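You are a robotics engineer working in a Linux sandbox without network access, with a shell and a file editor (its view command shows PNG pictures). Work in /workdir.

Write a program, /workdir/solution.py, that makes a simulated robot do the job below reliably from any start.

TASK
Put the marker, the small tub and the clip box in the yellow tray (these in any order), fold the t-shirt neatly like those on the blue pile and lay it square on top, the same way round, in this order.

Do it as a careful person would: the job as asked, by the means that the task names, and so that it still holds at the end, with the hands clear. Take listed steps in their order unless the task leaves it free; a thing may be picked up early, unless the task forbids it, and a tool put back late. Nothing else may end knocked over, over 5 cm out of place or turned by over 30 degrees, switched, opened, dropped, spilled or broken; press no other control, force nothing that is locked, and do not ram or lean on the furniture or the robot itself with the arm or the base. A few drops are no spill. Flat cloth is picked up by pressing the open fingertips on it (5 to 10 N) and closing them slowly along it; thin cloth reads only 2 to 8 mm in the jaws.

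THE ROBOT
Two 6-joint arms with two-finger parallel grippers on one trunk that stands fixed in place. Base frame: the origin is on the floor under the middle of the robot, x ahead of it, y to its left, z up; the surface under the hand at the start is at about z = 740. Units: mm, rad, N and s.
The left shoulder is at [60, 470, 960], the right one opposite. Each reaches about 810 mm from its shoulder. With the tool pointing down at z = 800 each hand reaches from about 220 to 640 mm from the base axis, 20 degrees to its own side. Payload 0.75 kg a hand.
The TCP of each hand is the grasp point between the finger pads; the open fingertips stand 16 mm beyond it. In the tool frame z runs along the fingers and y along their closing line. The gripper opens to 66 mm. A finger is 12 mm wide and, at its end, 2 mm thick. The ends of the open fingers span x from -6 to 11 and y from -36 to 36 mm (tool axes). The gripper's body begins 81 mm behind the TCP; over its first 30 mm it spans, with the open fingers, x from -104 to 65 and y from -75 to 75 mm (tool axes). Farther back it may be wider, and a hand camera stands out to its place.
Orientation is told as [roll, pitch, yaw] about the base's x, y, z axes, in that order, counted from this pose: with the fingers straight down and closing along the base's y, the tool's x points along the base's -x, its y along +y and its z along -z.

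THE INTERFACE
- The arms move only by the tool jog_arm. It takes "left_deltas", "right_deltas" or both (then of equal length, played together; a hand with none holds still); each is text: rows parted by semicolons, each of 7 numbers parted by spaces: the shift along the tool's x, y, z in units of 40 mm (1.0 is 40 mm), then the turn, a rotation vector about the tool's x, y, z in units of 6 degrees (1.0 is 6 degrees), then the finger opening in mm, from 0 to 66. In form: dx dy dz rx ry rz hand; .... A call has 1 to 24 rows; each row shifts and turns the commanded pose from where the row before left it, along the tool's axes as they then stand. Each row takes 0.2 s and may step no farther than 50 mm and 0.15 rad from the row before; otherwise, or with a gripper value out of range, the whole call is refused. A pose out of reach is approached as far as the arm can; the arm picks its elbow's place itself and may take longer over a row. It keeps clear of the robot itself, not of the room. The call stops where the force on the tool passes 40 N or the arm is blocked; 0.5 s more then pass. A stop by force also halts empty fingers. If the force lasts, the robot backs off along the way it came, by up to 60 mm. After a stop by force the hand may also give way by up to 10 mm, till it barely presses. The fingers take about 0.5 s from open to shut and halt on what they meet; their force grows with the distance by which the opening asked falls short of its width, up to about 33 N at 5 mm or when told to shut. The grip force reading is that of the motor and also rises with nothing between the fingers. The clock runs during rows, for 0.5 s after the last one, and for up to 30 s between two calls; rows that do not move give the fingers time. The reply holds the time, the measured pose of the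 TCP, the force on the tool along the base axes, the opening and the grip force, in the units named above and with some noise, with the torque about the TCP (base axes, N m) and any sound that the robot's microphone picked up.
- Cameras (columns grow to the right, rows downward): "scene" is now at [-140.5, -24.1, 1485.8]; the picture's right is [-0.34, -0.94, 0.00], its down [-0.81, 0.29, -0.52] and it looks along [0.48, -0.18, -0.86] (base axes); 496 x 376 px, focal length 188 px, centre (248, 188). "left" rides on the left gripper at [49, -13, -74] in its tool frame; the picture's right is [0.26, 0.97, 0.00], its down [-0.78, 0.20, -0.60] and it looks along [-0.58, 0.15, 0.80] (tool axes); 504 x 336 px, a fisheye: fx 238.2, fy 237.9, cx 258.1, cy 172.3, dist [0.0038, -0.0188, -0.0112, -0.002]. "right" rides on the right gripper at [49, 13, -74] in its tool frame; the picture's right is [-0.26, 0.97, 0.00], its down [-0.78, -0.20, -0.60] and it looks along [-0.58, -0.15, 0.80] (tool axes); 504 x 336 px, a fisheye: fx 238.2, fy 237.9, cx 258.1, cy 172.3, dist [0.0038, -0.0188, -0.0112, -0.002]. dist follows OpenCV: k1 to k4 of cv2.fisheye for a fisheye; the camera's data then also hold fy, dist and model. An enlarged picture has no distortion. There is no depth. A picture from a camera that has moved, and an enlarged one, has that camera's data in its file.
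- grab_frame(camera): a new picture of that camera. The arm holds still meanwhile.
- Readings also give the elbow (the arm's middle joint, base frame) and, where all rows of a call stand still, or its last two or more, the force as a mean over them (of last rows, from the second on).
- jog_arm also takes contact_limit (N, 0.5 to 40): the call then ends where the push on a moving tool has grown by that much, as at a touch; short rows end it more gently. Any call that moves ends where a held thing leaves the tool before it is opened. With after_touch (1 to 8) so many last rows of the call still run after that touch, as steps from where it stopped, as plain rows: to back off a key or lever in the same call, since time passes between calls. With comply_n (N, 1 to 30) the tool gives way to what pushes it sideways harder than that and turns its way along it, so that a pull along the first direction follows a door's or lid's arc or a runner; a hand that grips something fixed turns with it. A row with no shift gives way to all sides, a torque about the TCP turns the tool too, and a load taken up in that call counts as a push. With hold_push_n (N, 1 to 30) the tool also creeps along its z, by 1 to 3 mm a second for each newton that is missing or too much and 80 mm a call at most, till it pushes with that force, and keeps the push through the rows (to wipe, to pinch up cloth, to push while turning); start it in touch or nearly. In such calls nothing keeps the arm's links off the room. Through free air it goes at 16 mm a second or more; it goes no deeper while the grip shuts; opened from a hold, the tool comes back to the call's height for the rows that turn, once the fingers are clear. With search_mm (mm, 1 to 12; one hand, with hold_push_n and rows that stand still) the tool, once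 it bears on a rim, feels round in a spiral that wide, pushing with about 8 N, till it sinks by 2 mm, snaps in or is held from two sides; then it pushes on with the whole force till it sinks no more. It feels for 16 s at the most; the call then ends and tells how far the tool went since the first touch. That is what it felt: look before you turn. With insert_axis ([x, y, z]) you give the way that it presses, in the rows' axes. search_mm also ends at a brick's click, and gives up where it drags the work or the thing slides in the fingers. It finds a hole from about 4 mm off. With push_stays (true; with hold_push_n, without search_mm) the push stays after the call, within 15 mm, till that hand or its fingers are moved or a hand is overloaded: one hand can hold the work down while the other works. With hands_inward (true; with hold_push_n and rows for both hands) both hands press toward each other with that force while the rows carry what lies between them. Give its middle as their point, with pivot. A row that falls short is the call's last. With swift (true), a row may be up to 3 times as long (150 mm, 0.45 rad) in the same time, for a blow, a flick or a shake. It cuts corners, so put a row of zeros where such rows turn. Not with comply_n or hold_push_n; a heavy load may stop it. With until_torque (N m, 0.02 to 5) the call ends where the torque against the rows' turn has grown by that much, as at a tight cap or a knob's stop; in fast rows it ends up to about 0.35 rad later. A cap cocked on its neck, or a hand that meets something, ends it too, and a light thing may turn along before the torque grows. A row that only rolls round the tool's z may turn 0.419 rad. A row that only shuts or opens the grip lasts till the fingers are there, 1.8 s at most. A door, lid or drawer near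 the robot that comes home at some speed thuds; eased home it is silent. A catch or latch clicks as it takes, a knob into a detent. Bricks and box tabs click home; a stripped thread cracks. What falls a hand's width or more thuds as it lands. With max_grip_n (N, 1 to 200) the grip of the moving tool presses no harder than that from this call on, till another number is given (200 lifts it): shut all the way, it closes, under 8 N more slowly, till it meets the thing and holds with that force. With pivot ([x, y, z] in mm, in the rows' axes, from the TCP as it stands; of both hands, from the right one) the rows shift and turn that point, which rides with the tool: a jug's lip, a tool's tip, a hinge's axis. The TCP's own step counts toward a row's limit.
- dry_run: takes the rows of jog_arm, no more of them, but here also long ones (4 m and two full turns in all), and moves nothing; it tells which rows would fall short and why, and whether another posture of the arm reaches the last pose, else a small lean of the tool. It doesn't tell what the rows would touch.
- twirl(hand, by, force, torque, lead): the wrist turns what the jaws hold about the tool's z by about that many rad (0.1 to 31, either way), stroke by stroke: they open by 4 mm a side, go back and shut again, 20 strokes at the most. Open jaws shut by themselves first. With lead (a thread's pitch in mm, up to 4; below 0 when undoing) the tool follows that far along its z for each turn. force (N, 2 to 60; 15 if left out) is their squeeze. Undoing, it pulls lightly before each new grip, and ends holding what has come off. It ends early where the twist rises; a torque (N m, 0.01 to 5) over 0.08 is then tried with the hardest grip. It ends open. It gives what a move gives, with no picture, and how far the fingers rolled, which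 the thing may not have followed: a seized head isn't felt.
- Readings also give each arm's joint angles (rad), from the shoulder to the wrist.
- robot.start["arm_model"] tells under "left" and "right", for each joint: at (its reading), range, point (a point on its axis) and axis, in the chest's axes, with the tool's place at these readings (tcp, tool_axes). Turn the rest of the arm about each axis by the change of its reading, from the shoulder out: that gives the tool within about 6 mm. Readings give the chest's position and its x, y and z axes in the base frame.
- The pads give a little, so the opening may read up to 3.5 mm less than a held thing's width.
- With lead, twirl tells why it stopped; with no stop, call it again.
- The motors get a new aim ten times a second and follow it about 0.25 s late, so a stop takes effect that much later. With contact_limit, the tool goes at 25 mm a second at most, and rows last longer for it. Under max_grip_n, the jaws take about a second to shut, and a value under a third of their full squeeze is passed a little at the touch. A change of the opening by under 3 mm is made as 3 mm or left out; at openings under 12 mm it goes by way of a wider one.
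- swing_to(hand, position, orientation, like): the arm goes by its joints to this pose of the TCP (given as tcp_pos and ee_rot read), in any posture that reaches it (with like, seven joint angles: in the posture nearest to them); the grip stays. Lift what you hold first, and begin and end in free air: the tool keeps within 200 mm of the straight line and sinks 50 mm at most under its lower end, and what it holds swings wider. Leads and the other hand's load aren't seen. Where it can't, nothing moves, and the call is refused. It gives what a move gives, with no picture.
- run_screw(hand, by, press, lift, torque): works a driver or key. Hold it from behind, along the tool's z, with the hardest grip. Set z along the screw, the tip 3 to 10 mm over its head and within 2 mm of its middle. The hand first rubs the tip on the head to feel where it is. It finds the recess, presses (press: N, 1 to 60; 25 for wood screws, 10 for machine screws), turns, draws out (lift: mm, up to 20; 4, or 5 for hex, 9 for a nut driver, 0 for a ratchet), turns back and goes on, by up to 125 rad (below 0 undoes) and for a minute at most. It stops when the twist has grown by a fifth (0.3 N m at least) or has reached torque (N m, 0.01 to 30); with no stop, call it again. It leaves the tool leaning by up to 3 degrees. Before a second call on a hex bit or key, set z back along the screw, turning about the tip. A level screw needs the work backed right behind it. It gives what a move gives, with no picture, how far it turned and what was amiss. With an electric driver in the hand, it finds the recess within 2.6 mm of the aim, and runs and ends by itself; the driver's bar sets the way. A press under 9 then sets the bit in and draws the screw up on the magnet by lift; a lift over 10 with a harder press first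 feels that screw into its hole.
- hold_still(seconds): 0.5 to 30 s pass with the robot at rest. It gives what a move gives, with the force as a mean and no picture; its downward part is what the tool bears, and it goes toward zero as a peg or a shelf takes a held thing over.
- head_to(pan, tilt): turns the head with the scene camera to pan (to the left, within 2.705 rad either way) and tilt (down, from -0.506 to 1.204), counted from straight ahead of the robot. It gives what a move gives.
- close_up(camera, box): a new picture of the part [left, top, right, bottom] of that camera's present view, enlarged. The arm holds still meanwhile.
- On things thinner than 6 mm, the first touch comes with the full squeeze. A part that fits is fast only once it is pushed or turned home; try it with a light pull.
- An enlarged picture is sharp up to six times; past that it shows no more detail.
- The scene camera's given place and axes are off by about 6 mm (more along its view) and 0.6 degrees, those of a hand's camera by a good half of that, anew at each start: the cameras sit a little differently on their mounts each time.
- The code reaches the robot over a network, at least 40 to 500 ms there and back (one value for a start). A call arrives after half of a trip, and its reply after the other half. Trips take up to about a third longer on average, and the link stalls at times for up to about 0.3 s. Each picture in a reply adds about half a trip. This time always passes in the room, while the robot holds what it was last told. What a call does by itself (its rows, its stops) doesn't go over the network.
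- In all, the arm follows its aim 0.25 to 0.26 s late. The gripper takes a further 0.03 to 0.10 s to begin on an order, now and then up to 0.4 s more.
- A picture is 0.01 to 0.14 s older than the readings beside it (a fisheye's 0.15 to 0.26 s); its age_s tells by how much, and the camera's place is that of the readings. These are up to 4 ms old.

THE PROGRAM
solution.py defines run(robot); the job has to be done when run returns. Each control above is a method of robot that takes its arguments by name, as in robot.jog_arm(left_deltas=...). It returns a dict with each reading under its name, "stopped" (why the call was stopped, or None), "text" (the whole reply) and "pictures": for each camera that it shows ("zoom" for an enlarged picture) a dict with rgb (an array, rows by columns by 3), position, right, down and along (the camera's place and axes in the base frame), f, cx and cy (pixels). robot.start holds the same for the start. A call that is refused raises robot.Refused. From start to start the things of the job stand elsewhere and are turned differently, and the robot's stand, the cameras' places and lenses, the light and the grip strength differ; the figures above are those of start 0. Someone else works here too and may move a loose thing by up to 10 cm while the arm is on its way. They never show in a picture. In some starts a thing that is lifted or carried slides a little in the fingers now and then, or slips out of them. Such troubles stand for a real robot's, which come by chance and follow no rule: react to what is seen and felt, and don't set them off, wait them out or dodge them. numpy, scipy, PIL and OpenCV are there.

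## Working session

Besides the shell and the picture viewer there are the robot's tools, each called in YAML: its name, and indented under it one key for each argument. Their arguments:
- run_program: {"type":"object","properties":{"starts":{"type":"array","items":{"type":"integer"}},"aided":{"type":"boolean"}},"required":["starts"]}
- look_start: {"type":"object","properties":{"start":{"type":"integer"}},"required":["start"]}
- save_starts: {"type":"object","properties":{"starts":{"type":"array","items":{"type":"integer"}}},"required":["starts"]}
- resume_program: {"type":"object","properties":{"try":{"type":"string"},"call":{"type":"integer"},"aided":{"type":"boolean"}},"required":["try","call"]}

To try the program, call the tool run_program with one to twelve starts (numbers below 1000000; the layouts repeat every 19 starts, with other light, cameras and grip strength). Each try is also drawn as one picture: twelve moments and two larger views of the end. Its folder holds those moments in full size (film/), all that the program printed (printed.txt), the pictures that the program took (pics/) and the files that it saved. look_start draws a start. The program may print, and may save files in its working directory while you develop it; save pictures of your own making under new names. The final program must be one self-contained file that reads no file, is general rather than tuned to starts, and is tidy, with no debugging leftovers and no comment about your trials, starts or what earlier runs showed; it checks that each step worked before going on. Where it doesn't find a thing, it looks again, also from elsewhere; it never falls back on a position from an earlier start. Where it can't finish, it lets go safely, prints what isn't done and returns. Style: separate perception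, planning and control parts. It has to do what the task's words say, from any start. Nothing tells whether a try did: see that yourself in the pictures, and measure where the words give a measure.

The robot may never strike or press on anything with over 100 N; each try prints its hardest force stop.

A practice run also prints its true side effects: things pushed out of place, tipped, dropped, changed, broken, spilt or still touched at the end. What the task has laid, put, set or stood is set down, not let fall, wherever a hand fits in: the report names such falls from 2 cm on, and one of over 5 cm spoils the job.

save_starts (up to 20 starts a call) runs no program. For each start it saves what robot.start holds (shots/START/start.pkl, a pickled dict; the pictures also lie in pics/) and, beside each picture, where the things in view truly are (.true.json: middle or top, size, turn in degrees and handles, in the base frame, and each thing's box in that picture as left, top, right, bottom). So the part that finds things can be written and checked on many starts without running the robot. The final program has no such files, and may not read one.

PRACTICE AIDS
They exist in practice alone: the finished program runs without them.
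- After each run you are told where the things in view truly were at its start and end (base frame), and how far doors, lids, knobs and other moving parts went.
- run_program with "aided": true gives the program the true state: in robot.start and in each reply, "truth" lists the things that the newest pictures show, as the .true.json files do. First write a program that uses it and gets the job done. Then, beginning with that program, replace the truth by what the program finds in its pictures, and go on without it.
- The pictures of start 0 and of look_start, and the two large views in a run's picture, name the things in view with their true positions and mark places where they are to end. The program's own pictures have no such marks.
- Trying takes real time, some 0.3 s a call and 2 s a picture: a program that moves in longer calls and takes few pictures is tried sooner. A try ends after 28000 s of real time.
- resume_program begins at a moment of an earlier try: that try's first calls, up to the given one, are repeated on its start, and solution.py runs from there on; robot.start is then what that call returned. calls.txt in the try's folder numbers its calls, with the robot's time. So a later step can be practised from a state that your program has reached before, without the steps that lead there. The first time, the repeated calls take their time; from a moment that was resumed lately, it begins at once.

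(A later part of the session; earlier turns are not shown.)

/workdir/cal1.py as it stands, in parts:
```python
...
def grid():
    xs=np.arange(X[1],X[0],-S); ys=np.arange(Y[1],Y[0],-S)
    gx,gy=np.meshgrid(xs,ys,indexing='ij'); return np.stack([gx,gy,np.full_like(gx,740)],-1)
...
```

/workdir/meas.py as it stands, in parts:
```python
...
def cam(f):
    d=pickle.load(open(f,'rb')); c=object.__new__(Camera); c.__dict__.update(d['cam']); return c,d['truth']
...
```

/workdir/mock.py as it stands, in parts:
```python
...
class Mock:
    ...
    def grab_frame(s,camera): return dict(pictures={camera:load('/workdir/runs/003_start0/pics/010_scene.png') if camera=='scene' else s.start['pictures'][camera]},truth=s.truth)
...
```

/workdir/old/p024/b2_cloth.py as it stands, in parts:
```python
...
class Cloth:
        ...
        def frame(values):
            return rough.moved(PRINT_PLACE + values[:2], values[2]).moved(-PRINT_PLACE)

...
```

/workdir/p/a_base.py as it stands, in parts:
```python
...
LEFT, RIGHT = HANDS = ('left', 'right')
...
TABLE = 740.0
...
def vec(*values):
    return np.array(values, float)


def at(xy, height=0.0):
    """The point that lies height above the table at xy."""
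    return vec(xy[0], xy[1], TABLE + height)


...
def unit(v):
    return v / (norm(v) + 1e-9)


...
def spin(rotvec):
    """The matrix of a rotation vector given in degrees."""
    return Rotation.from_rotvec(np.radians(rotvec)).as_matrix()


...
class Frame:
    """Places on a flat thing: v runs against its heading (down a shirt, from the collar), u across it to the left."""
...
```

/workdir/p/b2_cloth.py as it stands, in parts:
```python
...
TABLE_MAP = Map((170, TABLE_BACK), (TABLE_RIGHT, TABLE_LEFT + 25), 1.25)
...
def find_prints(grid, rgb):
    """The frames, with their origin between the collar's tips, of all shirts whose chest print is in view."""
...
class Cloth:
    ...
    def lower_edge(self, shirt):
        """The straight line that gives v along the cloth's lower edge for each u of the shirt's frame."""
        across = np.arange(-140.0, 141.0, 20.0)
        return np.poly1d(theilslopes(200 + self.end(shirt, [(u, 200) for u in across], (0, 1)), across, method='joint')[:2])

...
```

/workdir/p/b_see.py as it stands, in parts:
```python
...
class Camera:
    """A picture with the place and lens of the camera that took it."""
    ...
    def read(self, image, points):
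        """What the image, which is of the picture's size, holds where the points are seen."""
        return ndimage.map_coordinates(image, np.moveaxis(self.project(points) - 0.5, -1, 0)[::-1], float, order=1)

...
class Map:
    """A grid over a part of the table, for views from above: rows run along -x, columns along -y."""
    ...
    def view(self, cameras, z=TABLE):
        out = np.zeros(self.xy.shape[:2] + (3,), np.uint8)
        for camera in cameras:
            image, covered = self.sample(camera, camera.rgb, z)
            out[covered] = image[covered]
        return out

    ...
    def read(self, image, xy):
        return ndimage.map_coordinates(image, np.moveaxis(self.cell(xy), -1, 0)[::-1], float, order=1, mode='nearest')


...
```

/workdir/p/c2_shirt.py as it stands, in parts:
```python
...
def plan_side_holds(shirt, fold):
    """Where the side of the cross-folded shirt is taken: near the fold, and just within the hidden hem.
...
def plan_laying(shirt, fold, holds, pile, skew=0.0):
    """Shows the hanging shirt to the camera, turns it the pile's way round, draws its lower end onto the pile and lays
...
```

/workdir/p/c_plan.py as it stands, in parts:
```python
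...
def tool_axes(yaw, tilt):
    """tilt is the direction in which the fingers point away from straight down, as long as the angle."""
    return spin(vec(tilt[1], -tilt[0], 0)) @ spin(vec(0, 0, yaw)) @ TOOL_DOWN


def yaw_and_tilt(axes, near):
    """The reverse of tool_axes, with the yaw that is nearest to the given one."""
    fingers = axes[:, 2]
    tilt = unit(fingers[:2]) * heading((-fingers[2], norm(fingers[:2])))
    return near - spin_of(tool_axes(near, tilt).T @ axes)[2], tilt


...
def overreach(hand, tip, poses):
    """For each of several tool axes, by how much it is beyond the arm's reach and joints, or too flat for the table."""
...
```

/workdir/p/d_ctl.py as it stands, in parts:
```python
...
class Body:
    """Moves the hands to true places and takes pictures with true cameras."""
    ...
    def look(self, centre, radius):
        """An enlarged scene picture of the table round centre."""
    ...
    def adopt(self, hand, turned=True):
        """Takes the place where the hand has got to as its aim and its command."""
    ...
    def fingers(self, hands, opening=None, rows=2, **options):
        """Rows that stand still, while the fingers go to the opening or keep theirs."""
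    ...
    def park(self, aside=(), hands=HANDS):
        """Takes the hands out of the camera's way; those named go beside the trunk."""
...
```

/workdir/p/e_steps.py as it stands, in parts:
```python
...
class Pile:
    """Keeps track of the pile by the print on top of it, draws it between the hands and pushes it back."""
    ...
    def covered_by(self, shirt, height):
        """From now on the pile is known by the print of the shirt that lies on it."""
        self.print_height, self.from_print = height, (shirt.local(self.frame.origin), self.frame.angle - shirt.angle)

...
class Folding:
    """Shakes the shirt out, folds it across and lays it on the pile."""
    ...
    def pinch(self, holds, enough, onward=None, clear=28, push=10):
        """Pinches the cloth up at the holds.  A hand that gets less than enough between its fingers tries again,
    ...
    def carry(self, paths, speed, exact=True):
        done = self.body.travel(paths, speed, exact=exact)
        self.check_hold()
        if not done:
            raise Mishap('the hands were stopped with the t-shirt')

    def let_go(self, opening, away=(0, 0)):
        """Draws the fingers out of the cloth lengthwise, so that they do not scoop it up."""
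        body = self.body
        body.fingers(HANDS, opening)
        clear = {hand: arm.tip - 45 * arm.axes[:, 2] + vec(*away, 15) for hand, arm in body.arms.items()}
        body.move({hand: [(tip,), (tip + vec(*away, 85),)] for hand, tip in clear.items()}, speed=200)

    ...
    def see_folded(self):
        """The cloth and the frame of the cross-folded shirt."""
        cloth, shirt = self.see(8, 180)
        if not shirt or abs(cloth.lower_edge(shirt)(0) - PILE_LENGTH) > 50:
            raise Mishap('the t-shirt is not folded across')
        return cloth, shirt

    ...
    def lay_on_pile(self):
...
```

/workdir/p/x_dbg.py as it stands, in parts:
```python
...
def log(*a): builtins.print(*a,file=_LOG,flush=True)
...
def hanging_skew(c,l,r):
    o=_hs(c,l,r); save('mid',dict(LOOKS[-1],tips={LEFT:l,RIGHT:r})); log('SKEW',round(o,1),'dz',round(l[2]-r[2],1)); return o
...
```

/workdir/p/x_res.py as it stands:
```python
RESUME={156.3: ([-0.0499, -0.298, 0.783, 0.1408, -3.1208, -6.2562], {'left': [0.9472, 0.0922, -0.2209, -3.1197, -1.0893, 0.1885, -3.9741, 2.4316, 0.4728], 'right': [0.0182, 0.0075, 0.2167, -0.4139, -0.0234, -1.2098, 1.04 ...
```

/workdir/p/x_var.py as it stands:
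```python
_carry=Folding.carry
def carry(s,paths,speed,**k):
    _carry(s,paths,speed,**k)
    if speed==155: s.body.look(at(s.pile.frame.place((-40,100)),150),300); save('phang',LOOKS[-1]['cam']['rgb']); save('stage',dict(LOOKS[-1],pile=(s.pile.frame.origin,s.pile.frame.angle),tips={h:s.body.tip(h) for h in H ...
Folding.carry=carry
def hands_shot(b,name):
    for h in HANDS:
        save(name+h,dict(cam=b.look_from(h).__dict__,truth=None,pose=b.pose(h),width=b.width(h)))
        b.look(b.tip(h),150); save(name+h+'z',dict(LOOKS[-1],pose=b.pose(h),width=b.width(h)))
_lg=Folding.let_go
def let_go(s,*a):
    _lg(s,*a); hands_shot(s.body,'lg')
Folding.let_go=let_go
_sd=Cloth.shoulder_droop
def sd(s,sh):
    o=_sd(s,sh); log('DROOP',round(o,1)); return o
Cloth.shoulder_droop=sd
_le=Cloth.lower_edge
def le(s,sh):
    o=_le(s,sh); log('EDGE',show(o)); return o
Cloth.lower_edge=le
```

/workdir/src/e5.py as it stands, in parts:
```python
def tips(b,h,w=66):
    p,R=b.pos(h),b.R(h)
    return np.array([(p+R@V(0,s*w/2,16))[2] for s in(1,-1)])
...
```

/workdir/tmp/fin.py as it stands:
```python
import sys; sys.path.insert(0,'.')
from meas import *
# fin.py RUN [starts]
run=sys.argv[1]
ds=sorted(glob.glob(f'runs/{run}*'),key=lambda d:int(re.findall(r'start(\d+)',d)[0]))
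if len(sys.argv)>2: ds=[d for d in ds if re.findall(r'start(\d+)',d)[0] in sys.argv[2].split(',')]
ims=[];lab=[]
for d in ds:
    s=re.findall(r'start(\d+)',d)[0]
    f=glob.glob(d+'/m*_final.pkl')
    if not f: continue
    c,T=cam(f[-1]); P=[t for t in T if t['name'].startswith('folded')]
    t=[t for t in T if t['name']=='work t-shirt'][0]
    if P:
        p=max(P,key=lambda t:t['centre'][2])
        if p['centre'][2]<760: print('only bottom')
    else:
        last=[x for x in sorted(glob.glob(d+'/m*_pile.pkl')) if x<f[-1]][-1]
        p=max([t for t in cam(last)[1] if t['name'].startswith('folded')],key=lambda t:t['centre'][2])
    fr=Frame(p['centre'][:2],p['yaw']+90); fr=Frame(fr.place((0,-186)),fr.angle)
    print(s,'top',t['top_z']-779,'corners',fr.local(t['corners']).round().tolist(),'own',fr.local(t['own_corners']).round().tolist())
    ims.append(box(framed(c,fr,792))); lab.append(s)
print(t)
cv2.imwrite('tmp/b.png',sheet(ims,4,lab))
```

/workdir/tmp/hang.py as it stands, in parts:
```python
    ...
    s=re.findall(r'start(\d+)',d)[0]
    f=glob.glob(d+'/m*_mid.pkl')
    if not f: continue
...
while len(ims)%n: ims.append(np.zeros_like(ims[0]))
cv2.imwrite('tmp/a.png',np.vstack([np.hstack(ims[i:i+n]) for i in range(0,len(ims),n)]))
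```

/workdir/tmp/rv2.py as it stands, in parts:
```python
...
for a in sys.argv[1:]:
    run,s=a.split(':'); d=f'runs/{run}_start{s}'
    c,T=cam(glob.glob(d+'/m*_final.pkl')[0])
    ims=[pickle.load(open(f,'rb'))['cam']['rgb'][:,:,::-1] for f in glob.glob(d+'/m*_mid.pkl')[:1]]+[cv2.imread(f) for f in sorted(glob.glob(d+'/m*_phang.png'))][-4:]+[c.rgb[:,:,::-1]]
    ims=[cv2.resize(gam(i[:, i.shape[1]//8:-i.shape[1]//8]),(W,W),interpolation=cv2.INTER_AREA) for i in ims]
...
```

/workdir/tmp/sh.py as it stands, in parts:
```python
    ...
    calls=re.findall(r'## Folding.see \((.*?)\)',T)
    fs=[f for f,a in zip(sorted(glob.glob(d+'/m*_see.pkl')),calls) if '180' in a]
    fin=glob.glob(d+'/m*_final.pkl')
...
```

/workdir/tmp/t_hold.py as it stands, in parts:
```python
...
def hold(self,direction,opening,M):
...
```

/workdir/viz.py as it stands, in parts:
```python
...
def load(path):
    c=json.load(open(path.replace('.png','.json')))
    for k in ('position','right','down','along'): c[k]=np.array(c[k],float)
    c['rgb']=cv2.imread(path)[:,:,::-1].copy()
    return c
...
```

```bash
cd /workdir && python3 mkres.py 033:89:199:"(443,-194,-21.2)" 033:82:189:"(442,-196,-20.3)" && cat > p/x_try.py <<'E'
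BIAS=[0,0]
def steady_path(hand, hold, ridge, tips, turns):
    want,twist=BIAS if hand==LEFT else (0,0)
    roll, pitch = (grid.ravel() for grid in np.meshgrid(np.arange(-100.0, 101, 5), np.arange(-60.0, 61, 5)))
    stands = spin(vec(0,0,twist)) @ spin(np.outer(roll, ridge)) @ spin(np.outer(pitch, np.cross(ridge, (0, 0, 1)))) @ tool_axes(hold.yaw, hold.tilt)
    change = 2 * (np.subtract.outer(roll, roll) ** 2 + np.subtract.outer(pitch, pitch) ** 2)
    awkward = 0.1 * roll ** 2 + np.where(pitch > want, 0.3, 1.0) * (pitch-want) ** 2
    total, sources = change[np.argmin(roll**2+pitch**2)], []
    for tip, turn in zip(tips, turns):
        ways = total + change
        sources.append(ways.argmin(1))
        total = ways.min(1) + awkward + 300 * overreach(hand, tip, spin(vec(0, 0, turn)) @ stands)
    path, best, rp = [], np.argmin(total), []
    for tip, turn, source in zip(tips[::-1], turns[::-1], sources[::-1]):
        path.append((tip, *yaw_and_tilt(spin(vec(0, 0, turn)) @ stands[best], hold.yaw + turn)))
        rp.append((int(roll[best]),int(pitch[best])))
        best = source[best]
    log('RP',hand,rp[::-1])
    return path[::-1]
_full=run
def run(robot):
    if robot.start['t']<1: return _full(robot)
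    body=Body(robot); c=RESUME[min(RESUME,key=lambda t:abs(t-robot.start['t']))]
    body.calibration.scene=np.array(c[0]); body.calibration.arm={h:np.array(v) for h,v in c[1].items()}; body.calibration.mount={h:np.array(v) for h,v in c[2].items()}
    for h in HANDS: body.adopt(h); body.arms[h].opening=40
    body.scene=Camera(robot.grab_frame(camera='scene')['pictures']['scene'])
    pile=Pile(body); pile.frame=pile.home=Frame(c[3][:2],c[3][2]); F=Folding(body,pile)
    trial(body,pile,F)
E
cat > p/x_v.py <<'E'
def trial(body,pile,F):
    cloth, shirt = F.see_folded(); fold = cloth.lower_edge(shirt)
    holds = F.pinch(plan_side_holds(shirt, fold), {LEFT: 2.6, RIGHT: 4.4}, {RIGHT: 18 * shirt.axes[1]}, push=12)
    F.carry(plan_laying(shirt, fold, holds, pile.frame)[0], 200)
    def shot():
        body.fingers(HANDS, rows=3)
        left, right = (body.tip(hand) for hand in HANDS)
        return hanging_skew(body.look(left - (0, 0, 170), 280), left, right)
    shot()
    for b in ((0,-25),(0,25),(0,0),(25,0)):
        BIAS[:]=b
        F.carry({h:p[-1:] for h,p in plan_laying(shirt, fold, holds, pile.frame)[0].items()}, 200); skew=shot()
    _, turn, *laying = plan_laying(shirt, fold, holds, pile.frame, skew)
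    F.carry(turn, 200); body.fingers(HANDS, rows=3)
    for leg in laying: F.carry(leg, 155)
    F.let_go(22, 10 * pile.frame.axes[0]); body.park()
    rgb = TABLE_MAP.view([body.look(at(pile.frame.origin, 59), 320)], TABLE + 59)
    for laid in find_prints(TABLE_MAP, rgb): pile.covered_by(laid, 59)
E
./mk.sh a_base.py b_see.py b1_things.py b2_cloth.py c_plan.py c1_things.py c2_shirt.py d_ctl.py e_steps.py x_dbg.py x_var.py x_res.py x_try.py x_v.py
```

```text
033:89:199:(443,-194,-21.2) 231.8
033:82:189:(442,-196,-20.3) 221.2
```

resume_program:
  try: "033_start89"
  call: 199
  aided: true

```text
start 89: the program ran to its end; ended at 292 s after 47 calls; force stops 0; side effects: tee pile was pushed out of place; picture: runs/034_start89/film.png
truly, at the start (base frame, mm): marker middle [650.0, 169.0, 750.0], turned -111.0 degrees; yellow tray top [356.0, 181.0, 744.0], turned -93.0 degrees; small tub middle [513.0, 242.0, 763.0], turned -96.0 degrees; clip box middle [493.0, 75.0, 754.0], turned -129.0 degrees; work t-shirt middle [543.0, -171.0, 757.0], its own corners (two of the hem, then the upper outer ends) [[769.0, -450.0, 742.0], [291.0, -436.0, 742.0], [457.0, 14.0, 743.0], [637.0, -1.0, 741.0]], the middle of its top edge [566.0, -48.0, 776.0], 49% lying open; yellow tray middle [356.0, 181.0, 755.0], turned -93.0 degrees
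truly, at the end (base frame, mm): marker middle [769.0, 510.0, 754.0], turned 1.0 degrees; small tub middle [713.0, 440.0, 767.0], turned -18.0 degrees; clip box middle [812.0, 448.0, 758.0], turned 0.0 degrees; work t-shirt middle [420.0, -193.0, 791.0], its own corners (two of the hem, then the upper outer ends) [[583.0, -194.0, 792.0], [499.0, -244.0, 781.0], [482.0, -168.0, 780.0], [441.0, -257.0, 788.0]], the middle of its top edge [596.0, -261.0, 781.0], 29% lying open; folded blue t-shirt middle [443.0, -196.0, 769.0], turned -112.0 degrees; folded blue t-shirt middle [456.0, -189.0, 749.0], turned -114.0 degrees
```

```bash
cd /workdir && cat > tmp/hv.py <<'E'
# hv.py dir... -> all hang pictures of each try, then stages and final
import sys; sys.path.insert(0,'.')
from meas import *
gam=lambda im:np.clip(255*(im/255.)**0.65,0,255).astype(np.uint8)
rows=[]; H=420
for d in sys.argv[1:]:
    d='runs/'+d; ims=[]
    for f in sorted(glob.glob(d+'/m*_mid.pkl')):
        o=pickle.load(open(f,'rb')); c,T=cam(f); l,r=o['tips'][LEFT],o['tips'][RIGHT]
        out=unit((l-r)*(1,1,0)); st=np.arange(70,-150,-1.2); dp=np.arange(H)*1.2-35
        P=l+st[None,:,None]*out-dp[:,None,None]*vec(0,0,1)
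        ims.append(gam(np.dstack([c.read(c.rgb[...,k],P) for k in range(3)]).astype(np.uint8))[:,:,::-1])
    ph=[cv2.imread(f) for f in sorted(glob.glob(d+'/m*_phang.png'))][-3:-1]+[cam(f)[0].rgb[:,:,::-1] for f in glob.glob(d+'/m*_final.pkl')]
    ims+=[cv2.resize(gam(i[:, i.shape[1]//5:-i.shape[1]//7]),(360,H),interpolation=cv2.INTER_AREA) for i in ph]
    r=np.ascontiguousarray(np.hstack(ims)); cv2.putText(r,d[5:],(5,H-10),0,0.7,(0,255,255),2); rows.append(r)
W=max(r.shape[1] for r in rows)
cv2.imwrite('tmp/a.png',np.vstack([np.pad(r,((0,0),(0,W-r.shape[1]),(0,0))) for r in rows]))
E
python3 tmp/hv.py 034_start89; grep -E "RP left|SKEW|LAID|pinch" runs/034_start89/log.txt | cut -c1-420
```

```text
## Folding.pinch ({left:H(553,93;-179;[17.  0.]), right:H(305,100;9;[18.  3.])}, {left:2.6, right:4.4}, {right:[18.   0.4]}) call 2 t 231.8 real 507
=> pinch {left:H(553,93;-179;[17.  0.]), right:H(305,100;9;[18.  3.])}
RP left [(0, 0), (0, 0), (0, 0), (-5, 0), (-10, 0), (-10, 5), (-15, 5), (-20, 5), (-25, 5), (-25, 0), (-25, -5), (-20, -10), (-15, -20), (0, -30), (20, -35), (40, -25), (55, -20), (70, -15), (75, -15), (80, -15), (80, -15), (80, -15), (85, -15), (85, -20), (85, -25), (85, -35), (90, -45), (85, -40), (80, -35), (75, -30), (70, -25), (65, -20), (55, -15), (50, -10), (45, -5), (40, -5), (35, -5), (35, -5)]
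SKEW 14.9 dz -9.7
RP left [(0, 5), (0, 5), (0, 5), (0, 5), (0, 5), (-5, 5), (-10, 5), (-15, 5), (-20, 5), (-20, 0), (-20, 0), (-20, -5), (-15, -10), (-15, -20), (0, -35), (25, -40), (50, -40), (65, -40), (80, -35), (90, -35), (90, -35), (90, -35), (95, -35), (90, -40), (95, -45), (95, -55), (100, -60), (90, -60), (80, -60), (70, -55), (65, -50), (65, -40), (55, -35), (45, -30), (40, -25), (35, -20), (35, -15), (35, -15)]
SKEW 5.9 dz -10.4
RP left [(-5, 0), (-5, 0), (-10, 0), (-10, 0), (-15, 0), (-20, 0), (-25, 0), (-30, 0), (-35, 0), (-35, -5), (-30, -10), (-25, -15), (-10, -25), (5, -30), (20, -25), (35, -15), (45, -10), (55, -5), (60, -5), (65, -5), (65, -5), (65, -5), (65, -5), (70, -5), (75, -10), (80, -15), (90, -20), (85, -15), (75, -15), (70, -10), (65, -10), (55, -5), (45, -5), (40, 0), (35, 0), (30, 0), (25, 0), (25, 0)]
SKEW 25.4 dz -9.5
RP left [(0, 0), (0, 0), (0, 0), (-5, 0), (-10, 0), (-10, 5), (-15, 5), (-20, 5), (-25, 5), (-25, 0), (-25, -5), (-20, -10), (-15, -20), (0, -30), (20, -35), (40, -25), (55, -20), (70, -15), (75, -15), (80, -15), (80, -15), (80, -15), (85, -15), (85, -20), (85, -25), (85, -35), (90, -45), (85, -40), (80, -35), (75, -30), (70, -25), (65, -20), (55, -15), (50, -10), (45, -5), (40, -5), (35, -5), (35, -5)]
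SKEW 21.8 dz 1.9
RP left [(0, 15), (0, 20), (0, 25), (0, 25), (-5, 25), (-10, 25), (-15, 25), (-20, 25), (-25, 25), (-25, 20), (-30, 15), (-30, 10), (-25, -5), (-10, -25), (30, -30), (55, -15), (70, -10), (85, -5), (90, -5), (90, -10), (90, -10), (90, -10), (95, -10), (90, -15), (85, -25), (85, -35), (90, -45), (85, -40), (85, -35), (85, -25), (85, -20), (75, -15), (70, -10), (65, -5), (60, 0), (55, 0), (50, 5), (50, 5)]
SKEW 21.7 dz 1.7
RP left [(0, 15), (0, 20), (0, 25), (0, 25), (-5, 25), (-10, 25), (-15, 25), (-20, 25), (-25, 25), (-25, 20), (-30, 15), (-30, 10), (-30, 0), (-20, -20), (10, -35), (45, -25), (65, -15), (80, -10), (85, -10), (95, -10), (90, -10), (90, -10), (95, -10), (90, -15), (90, -25), (90, -35), (90, -45), (90, -40), (85, -35), (80, -30), (80, -25), (80, -15), (75, -10), (70, -5), (60, -5), (55, 0), (50, 0), (50, 0)]
LAID F(627,-266;-22.8) print in pile frame [ -0.4 -11.3] -1.6
```

View /workdir/tmp/a.png

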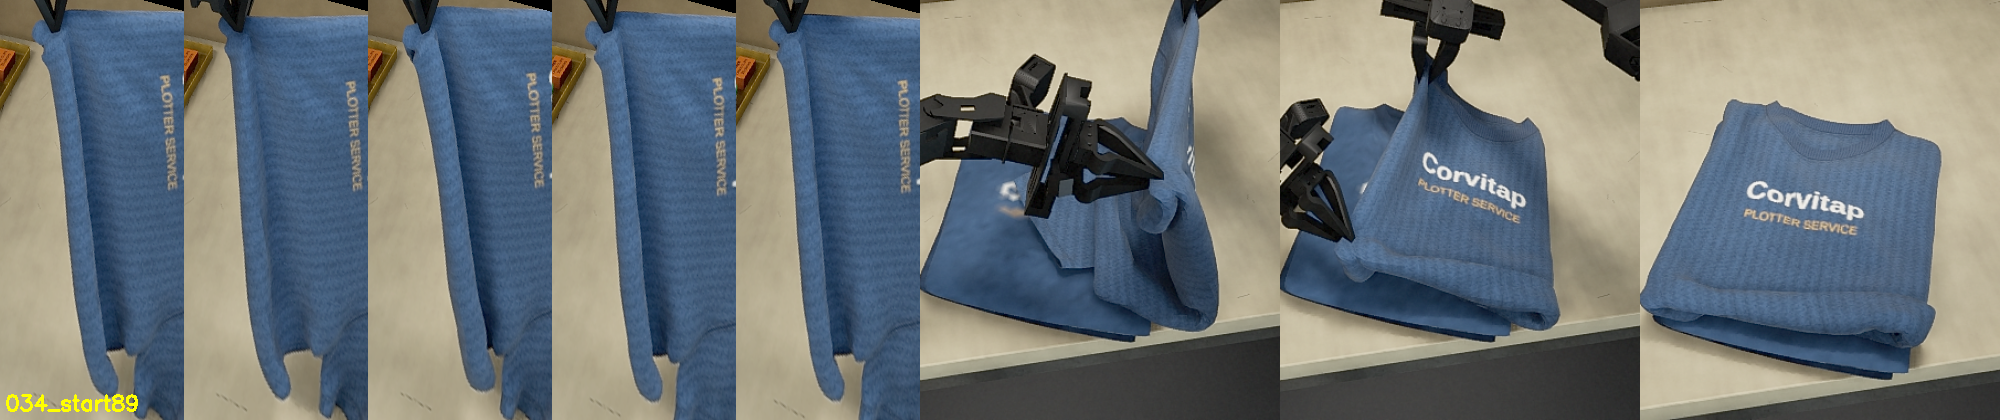

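```bash
cd /workdir && cat > tmp/pre.py <<'E'
import sys; sys.path.insert(0,'.')
from meas import *
gam=lambda im:np.clip(255*(im/255.)**0.65,0,255).astype(np.uint8)
ims=[]
for a in sys.argv[1:]:
    run,s=a.split(':'); d=f'runs/{run}_start{s}'
    f=sorted(glob.glob(d+'/m*_see.pkl'))[-1]
    L=pickle.load(open(f,'rb')); cams=[]
    for l in L:
        c=object.__new__(Camera); c.__dict__.update(l['cam']); cams.append(c)
    g=Map((170,720),(-420,560),1.5)
    im=gam(g.view(cams,748))[:,:,::-1].copy(); cv2.putText(im,a,(5,25),0,0.8,(0,255,255),2); ims.append(im)
while len(ims)%3: ims.append(ims[0]*0)
cv2.imwrite('tmp/a.png',np.vstack([np.hstack(ims[i:i+3]) for i in range(0,len(ims),3)]))
E
python3 tmp/pre.py 033:89 033:82 031:74 027:64 033:84 033:88 033:85 033:79 033:81; for r in 027 031 033; do for d in runs/${r}_*; do echo -n "$(basename $d) "; grep -B1 "=> pinch" $d/log.txt | tail -2 | head -1 | grep -o "w[0-9.]*" | tr '\n' ' '; grep "=> pinch" $d/log.txt | tail -1; done; done
```

```text
027_start55 w7.5 w6.5 => pinch {left:H(562,96;-179;[19.  0.]), right:H(323,104;9;[23.  4.])}
027_start56 w7.0 w6.7 => pinch {left:H(552,99;-183;[14. -1.]), right:H(312,122;15;[28.  8.])}
027_start57 w7.4 w6.2 => pinch {left:H(570,98;-179;[21.  0.]), right:H(340,106;14;[24.  6.])}
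027_start58 w6.3 w7.6 => pinch {left:H(561,98;-180;[17. -0.]), right:H(320,112;13;[25.  6.])}
027_start59 w5.8 w7.9 => pinch {left:H(565,94;-181;[20. -0.]), right:H(326,112;17;[22.  7.])}
027_start60 w5.4 w6.1 => pinch {left:H(557,98;-181;[16. -0.]), right:H(325,114;17;[23.  7.])}
027_start61 w5.0 w6.4 => pinch {left:H(562,95;-180;[18. -0.]), right:H(332,109;13;[26.  6.])}
027_start62 w4.8 w6.0 => pinch {left:H(566,96;-181;[20. -0.]), right:H(328,110;12;[26.  6.])}
027_start63 w7.2 w6.6 => pinch {left:H(556,95;-181;[16. -0.]), right:H(321,112;12;[26.  5.])}
027_start64 w5.0 w7.3 => pinch {left:H(563,97;-182;[18. -1.]), right:H(329,116;16;[26.  8.])}
027_start65 w5.2 w6.7 => pinch {left:H(567,100;-181;[19. -0.]), right:H(333,117;17;[26.  8.])}
027_start66 w4.8 w7.1 => pinch {left:H(554,95;-182;[15. -1.]), right:H(319,115;16;[23.  7.])}
031_start67 w4.0 w2.7 => pinch {left:H(415,-9;-41;[ 4. -4.]), right:H(318,-402;-22;[-9.  4.])}
031_start68 w6.9 w6.9 => pinch {left:H(560,92;-183;[18. -1.]), right:H(326,115;15;[25.  7.])}
031_start69 w6.4 w6.7 => pinch {left:H(564,99;-180;[18.  0.]), right:H(324,109;13;[23.  6.])}
031_start70 w6.6 w7.3 => pinch {left:H(557,95;-180;[17.  0.]), right:H(316,105;8;[23.  3.])}
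031_start71 w7.0 w7.0 => pinch {left:H(561,93;-180;[19. -0.]), right:H(325,106;13;[22.  5.])}
031_start72 w6.7 w7.2 => pinch {left:H(550,92;-183;[15. -1.]), right:H(315,114;15;[22.  6.])}
031_start73 w3.5 w7.3 => pinch {left:H(564,94;-180;[20.  0.]), right:H(330,105;13;[22.  5.])}
031_start74 w6.9 w6.0 => pinch {left:H(557,93;-181;[17. -0.]), right:H(323,109;12;[24.  5.])}
031_start75 w4.6 w7.7 => pinch {left:H(557,90;-184;[17. -1.]), right:H(334,119;19;[26.  9.])}
031_start76 w6.4 w7.0 => pinch {left:H(562,97;-181;[18. -0.]), right:H(321,113;12;[27.  6.])}
031_start77 w6.8 w8.0 => pinch {left:H(557,84;-181;[20. -0.]), right:H(318,101;7;[22.  3.])}
031_start78 w6.2 w6.3 => pinch {left:H(558,97;-180;[17. -0.]), right:H(323,111;13;[24.  5.])}
033_start79 w5.5 w6.5 => pinch {left:H(548,71;-181;[21. -0.]), right:H(298,86;7;[18.  2.])}
033_start80 w6.5 w8.8 => pinch {left:H(553,64;-177;[29.  2.]), right:H(299,62;11;[26.  5.])}
033_start81 w6.9 w6.9 => pinch {left:H(558,74;-181;[24. -0.]), right:H(305,91;7;[21.  3.])}
033_start82 w4.8 w7.4 => pinch {left:H(569,93;-176;[24.  2.]), right:H(317,87;12;[21.  4.])}
033_start83 w4.8 w6.2 => pinch {left:H(570,95;-176;[24.  2.]), right:H(323,90;12;[20.  4.])}
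033_start84 w4.5 w6.7 => pinch {left:H(556,88;-180;[19.  0.]), right:H(311,98;8;[18.  3.])}
033_start85 w6.9 w7.8 => pinch {left:H(564,96;-180;[19. -0.]), right:H(310,108;13;[20.  5.])}
033_start86 w6.4 w7.2 => pinch {left:H(543,83;-180;[16. -0.]), right:H(292,97;8;[18.  2.])}
033_start87 w4.3 w6.1 => pinch {left:H(564,97;-179;[19.  0.]), right:H(324,106;14;[20.  5.])}
033_start88 w6.5 w6.5 => pinch {left:H(552,74;-184;[20. -1.]), right:H(306,102;9;[18.  3.])}
033_start89 w6.7 w6.2 => pinch {left:H(553,93;-179;[17.  0.]), right:H(304,101;9;[18.  3.])}
033_start90 w4.8 w8.1 => pinch {left:H(549,69;-180;[22. -0.]), right:H(300,82;8;[19.  3.])}
```

View /workdir/tmp/a.png

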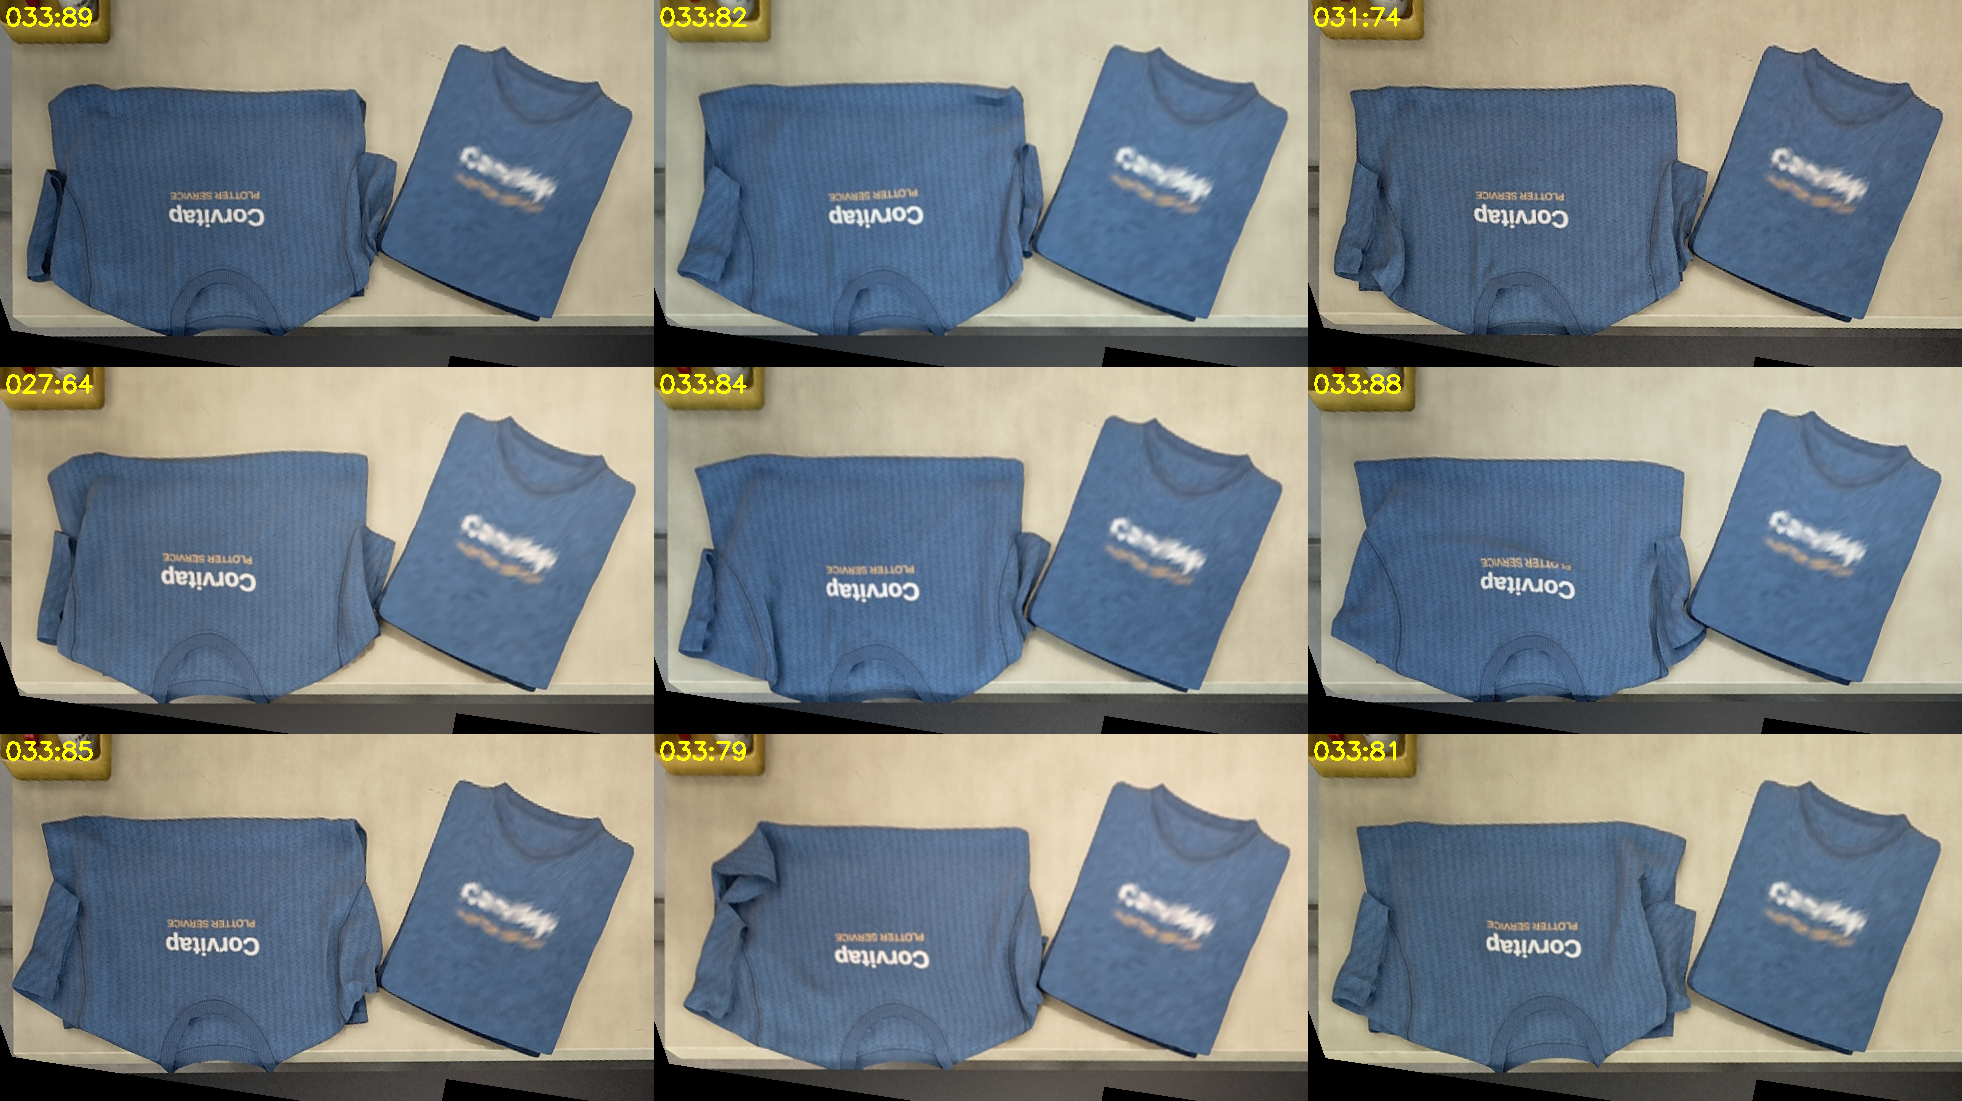

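```bash
cd /workdir && cat > p/x_v.py <<'E'
FOLD_MARGIN=15.
def trial(body,pile,F): F.lay_on_pile()
E
./mk.sh a_base.py b_see.py b1_things.py b2_cloth.py c_plan.py c1_things.py c2_shirt.py d_ctl.py e_steps.py x_dbg.py x_var.py x_res.py x_try.py x_v.py
```

```text
(no output)
```

resume_program:
  try: "033_start89"
  call: 199
  aided: true

```text
start 89: the program ran to its end; ended at 280 s after 35 calls; force stops 0; side effects: tee pile was pushed out of place; picture: runs/035_start89/film.png
truly, at the start (base frame, mm): marker middle [650.0, 169.0, 750.0], turned -111.0 degrees; yellow tray top [356.0, 181.0, 744.0], turned -93.0 degrees; small tub middle [513.0, 242.0, 763.0], turned -96.0 degrees; clip box middle [493.0, 75.0, 754.0], turned -129.0 degrees; work t-shirt middle [543.0, -171.0, 757.0], its own corners (two of the hem, then the upper outer ends) [[769.0, -450.0, 742.0], [291.0, -436.0, 742.0], [457.0, 14.0, 743.0], [637.0, -1.0, 741.0]], the middle of its top edge [566.0, -48.0, 776.0], 49% lying open; yellow tray middle [356.0, 181.0, 755.0], turned -93.0 degrees
truly, at the end (base frame, mm): marker middle [769.0, 510.0, 754.0], turned 1.0 degrees; small tub middle [713.0, 440.0, 767.0], turned -18.0 degrees; clip box middle [812.0, 448.0, 758.0], turned 0.0 degrees; work t-shirt middle [422.0, -194.0, 790.0], its own corners (two of the hem, then the upper outer ends) [[587.0, -180.0, 785.0], [509.0, -248.0, 787.0], [505.0, -175.0, 780.0], [446.0, -263.0, 790.0]], the middle of its top edge [602.0, -257.0, 781.0], 30% lying open; folded blue t-shirt middle [443.0, -196.0, 769.0], turned -112.0 degrees; folded blue t-shirt middle [456.0, -189.0, 749.0], turned -114.0 degrees
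```

```bash
cd /workdir; python3 tmp/hv.py 035_start89; grep -E "RP left|SKEW|LAID|pinch" runs/035_start89/log.txt | cut -c1-420; python3 tmp/fin.py 035 | head -1
```

```text
## Folding.pinch ({left:H(565,93;-179;[21.  0.]), right:H(305,100;9;[18.  3.])}, {left:2.6, right:4.4}, {right:[18.   0.4]}) call 2 t 231.8 real 2
=> pinch {left:H(565,93;-179;[21.  0.]), right:H(305,100;9;[18.  3.])}
RP left [(0, 0), (0, 0), (0, 0), (-5, 0), (-10, 0), (-15, 0), (-15, 0), (-20, 0), (-25, 5), (-25, 0), (-25, -5), (-25, -10), (-15, -20), (-5, -30), (10, -35), (30, -30), (45, -30), (60, -25), (70, -25), (75, -20), (75, -20), (75, -20), (80, -20), (85, -25), (85, -35), (90, -45), (85, -40), (85, -35), (80, -30), (75, -25), (65, -20), (60, -15), (55, -10), (50, -5), (45, -5), (40, -5), (40, -5)]
SKEW 11.2 dz -6.1
RP left [(0, 0), (0, 0), (0, 0), (-5, 0), (-10, 0), (-15, 0), (-15, 0), (-20, 0), (-25, 5), (-25, 0), (-25, -5), (-25, -10), (-15, -20), (-5, -30), (15, -35), (35, -30), (55, -25), (65, -25), (70, -25), (75, -20), (75, -20), (75, -20), (80, -20), (85, -25), (85, -35), (90, -45), (85, -40), (85, -35), (80, -30), (75, -25), (65, -20), (60, -15), (55, -10), (50, -5), (45, -5), (40, -5), (40, -5)]
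LAID F(628,-270;-22.1) print in pile frame [ -4.4 -13.8] -0.9
89 top 42.0 corners [[-140.0, 371.0], [-154.0, 36.0], [134.0, 27.0], [144.0, 363.0]] own [[69.0, 58.0], [-23.0, 105.0], [43.0, 136.0], [-61.0, 158.0]]
```

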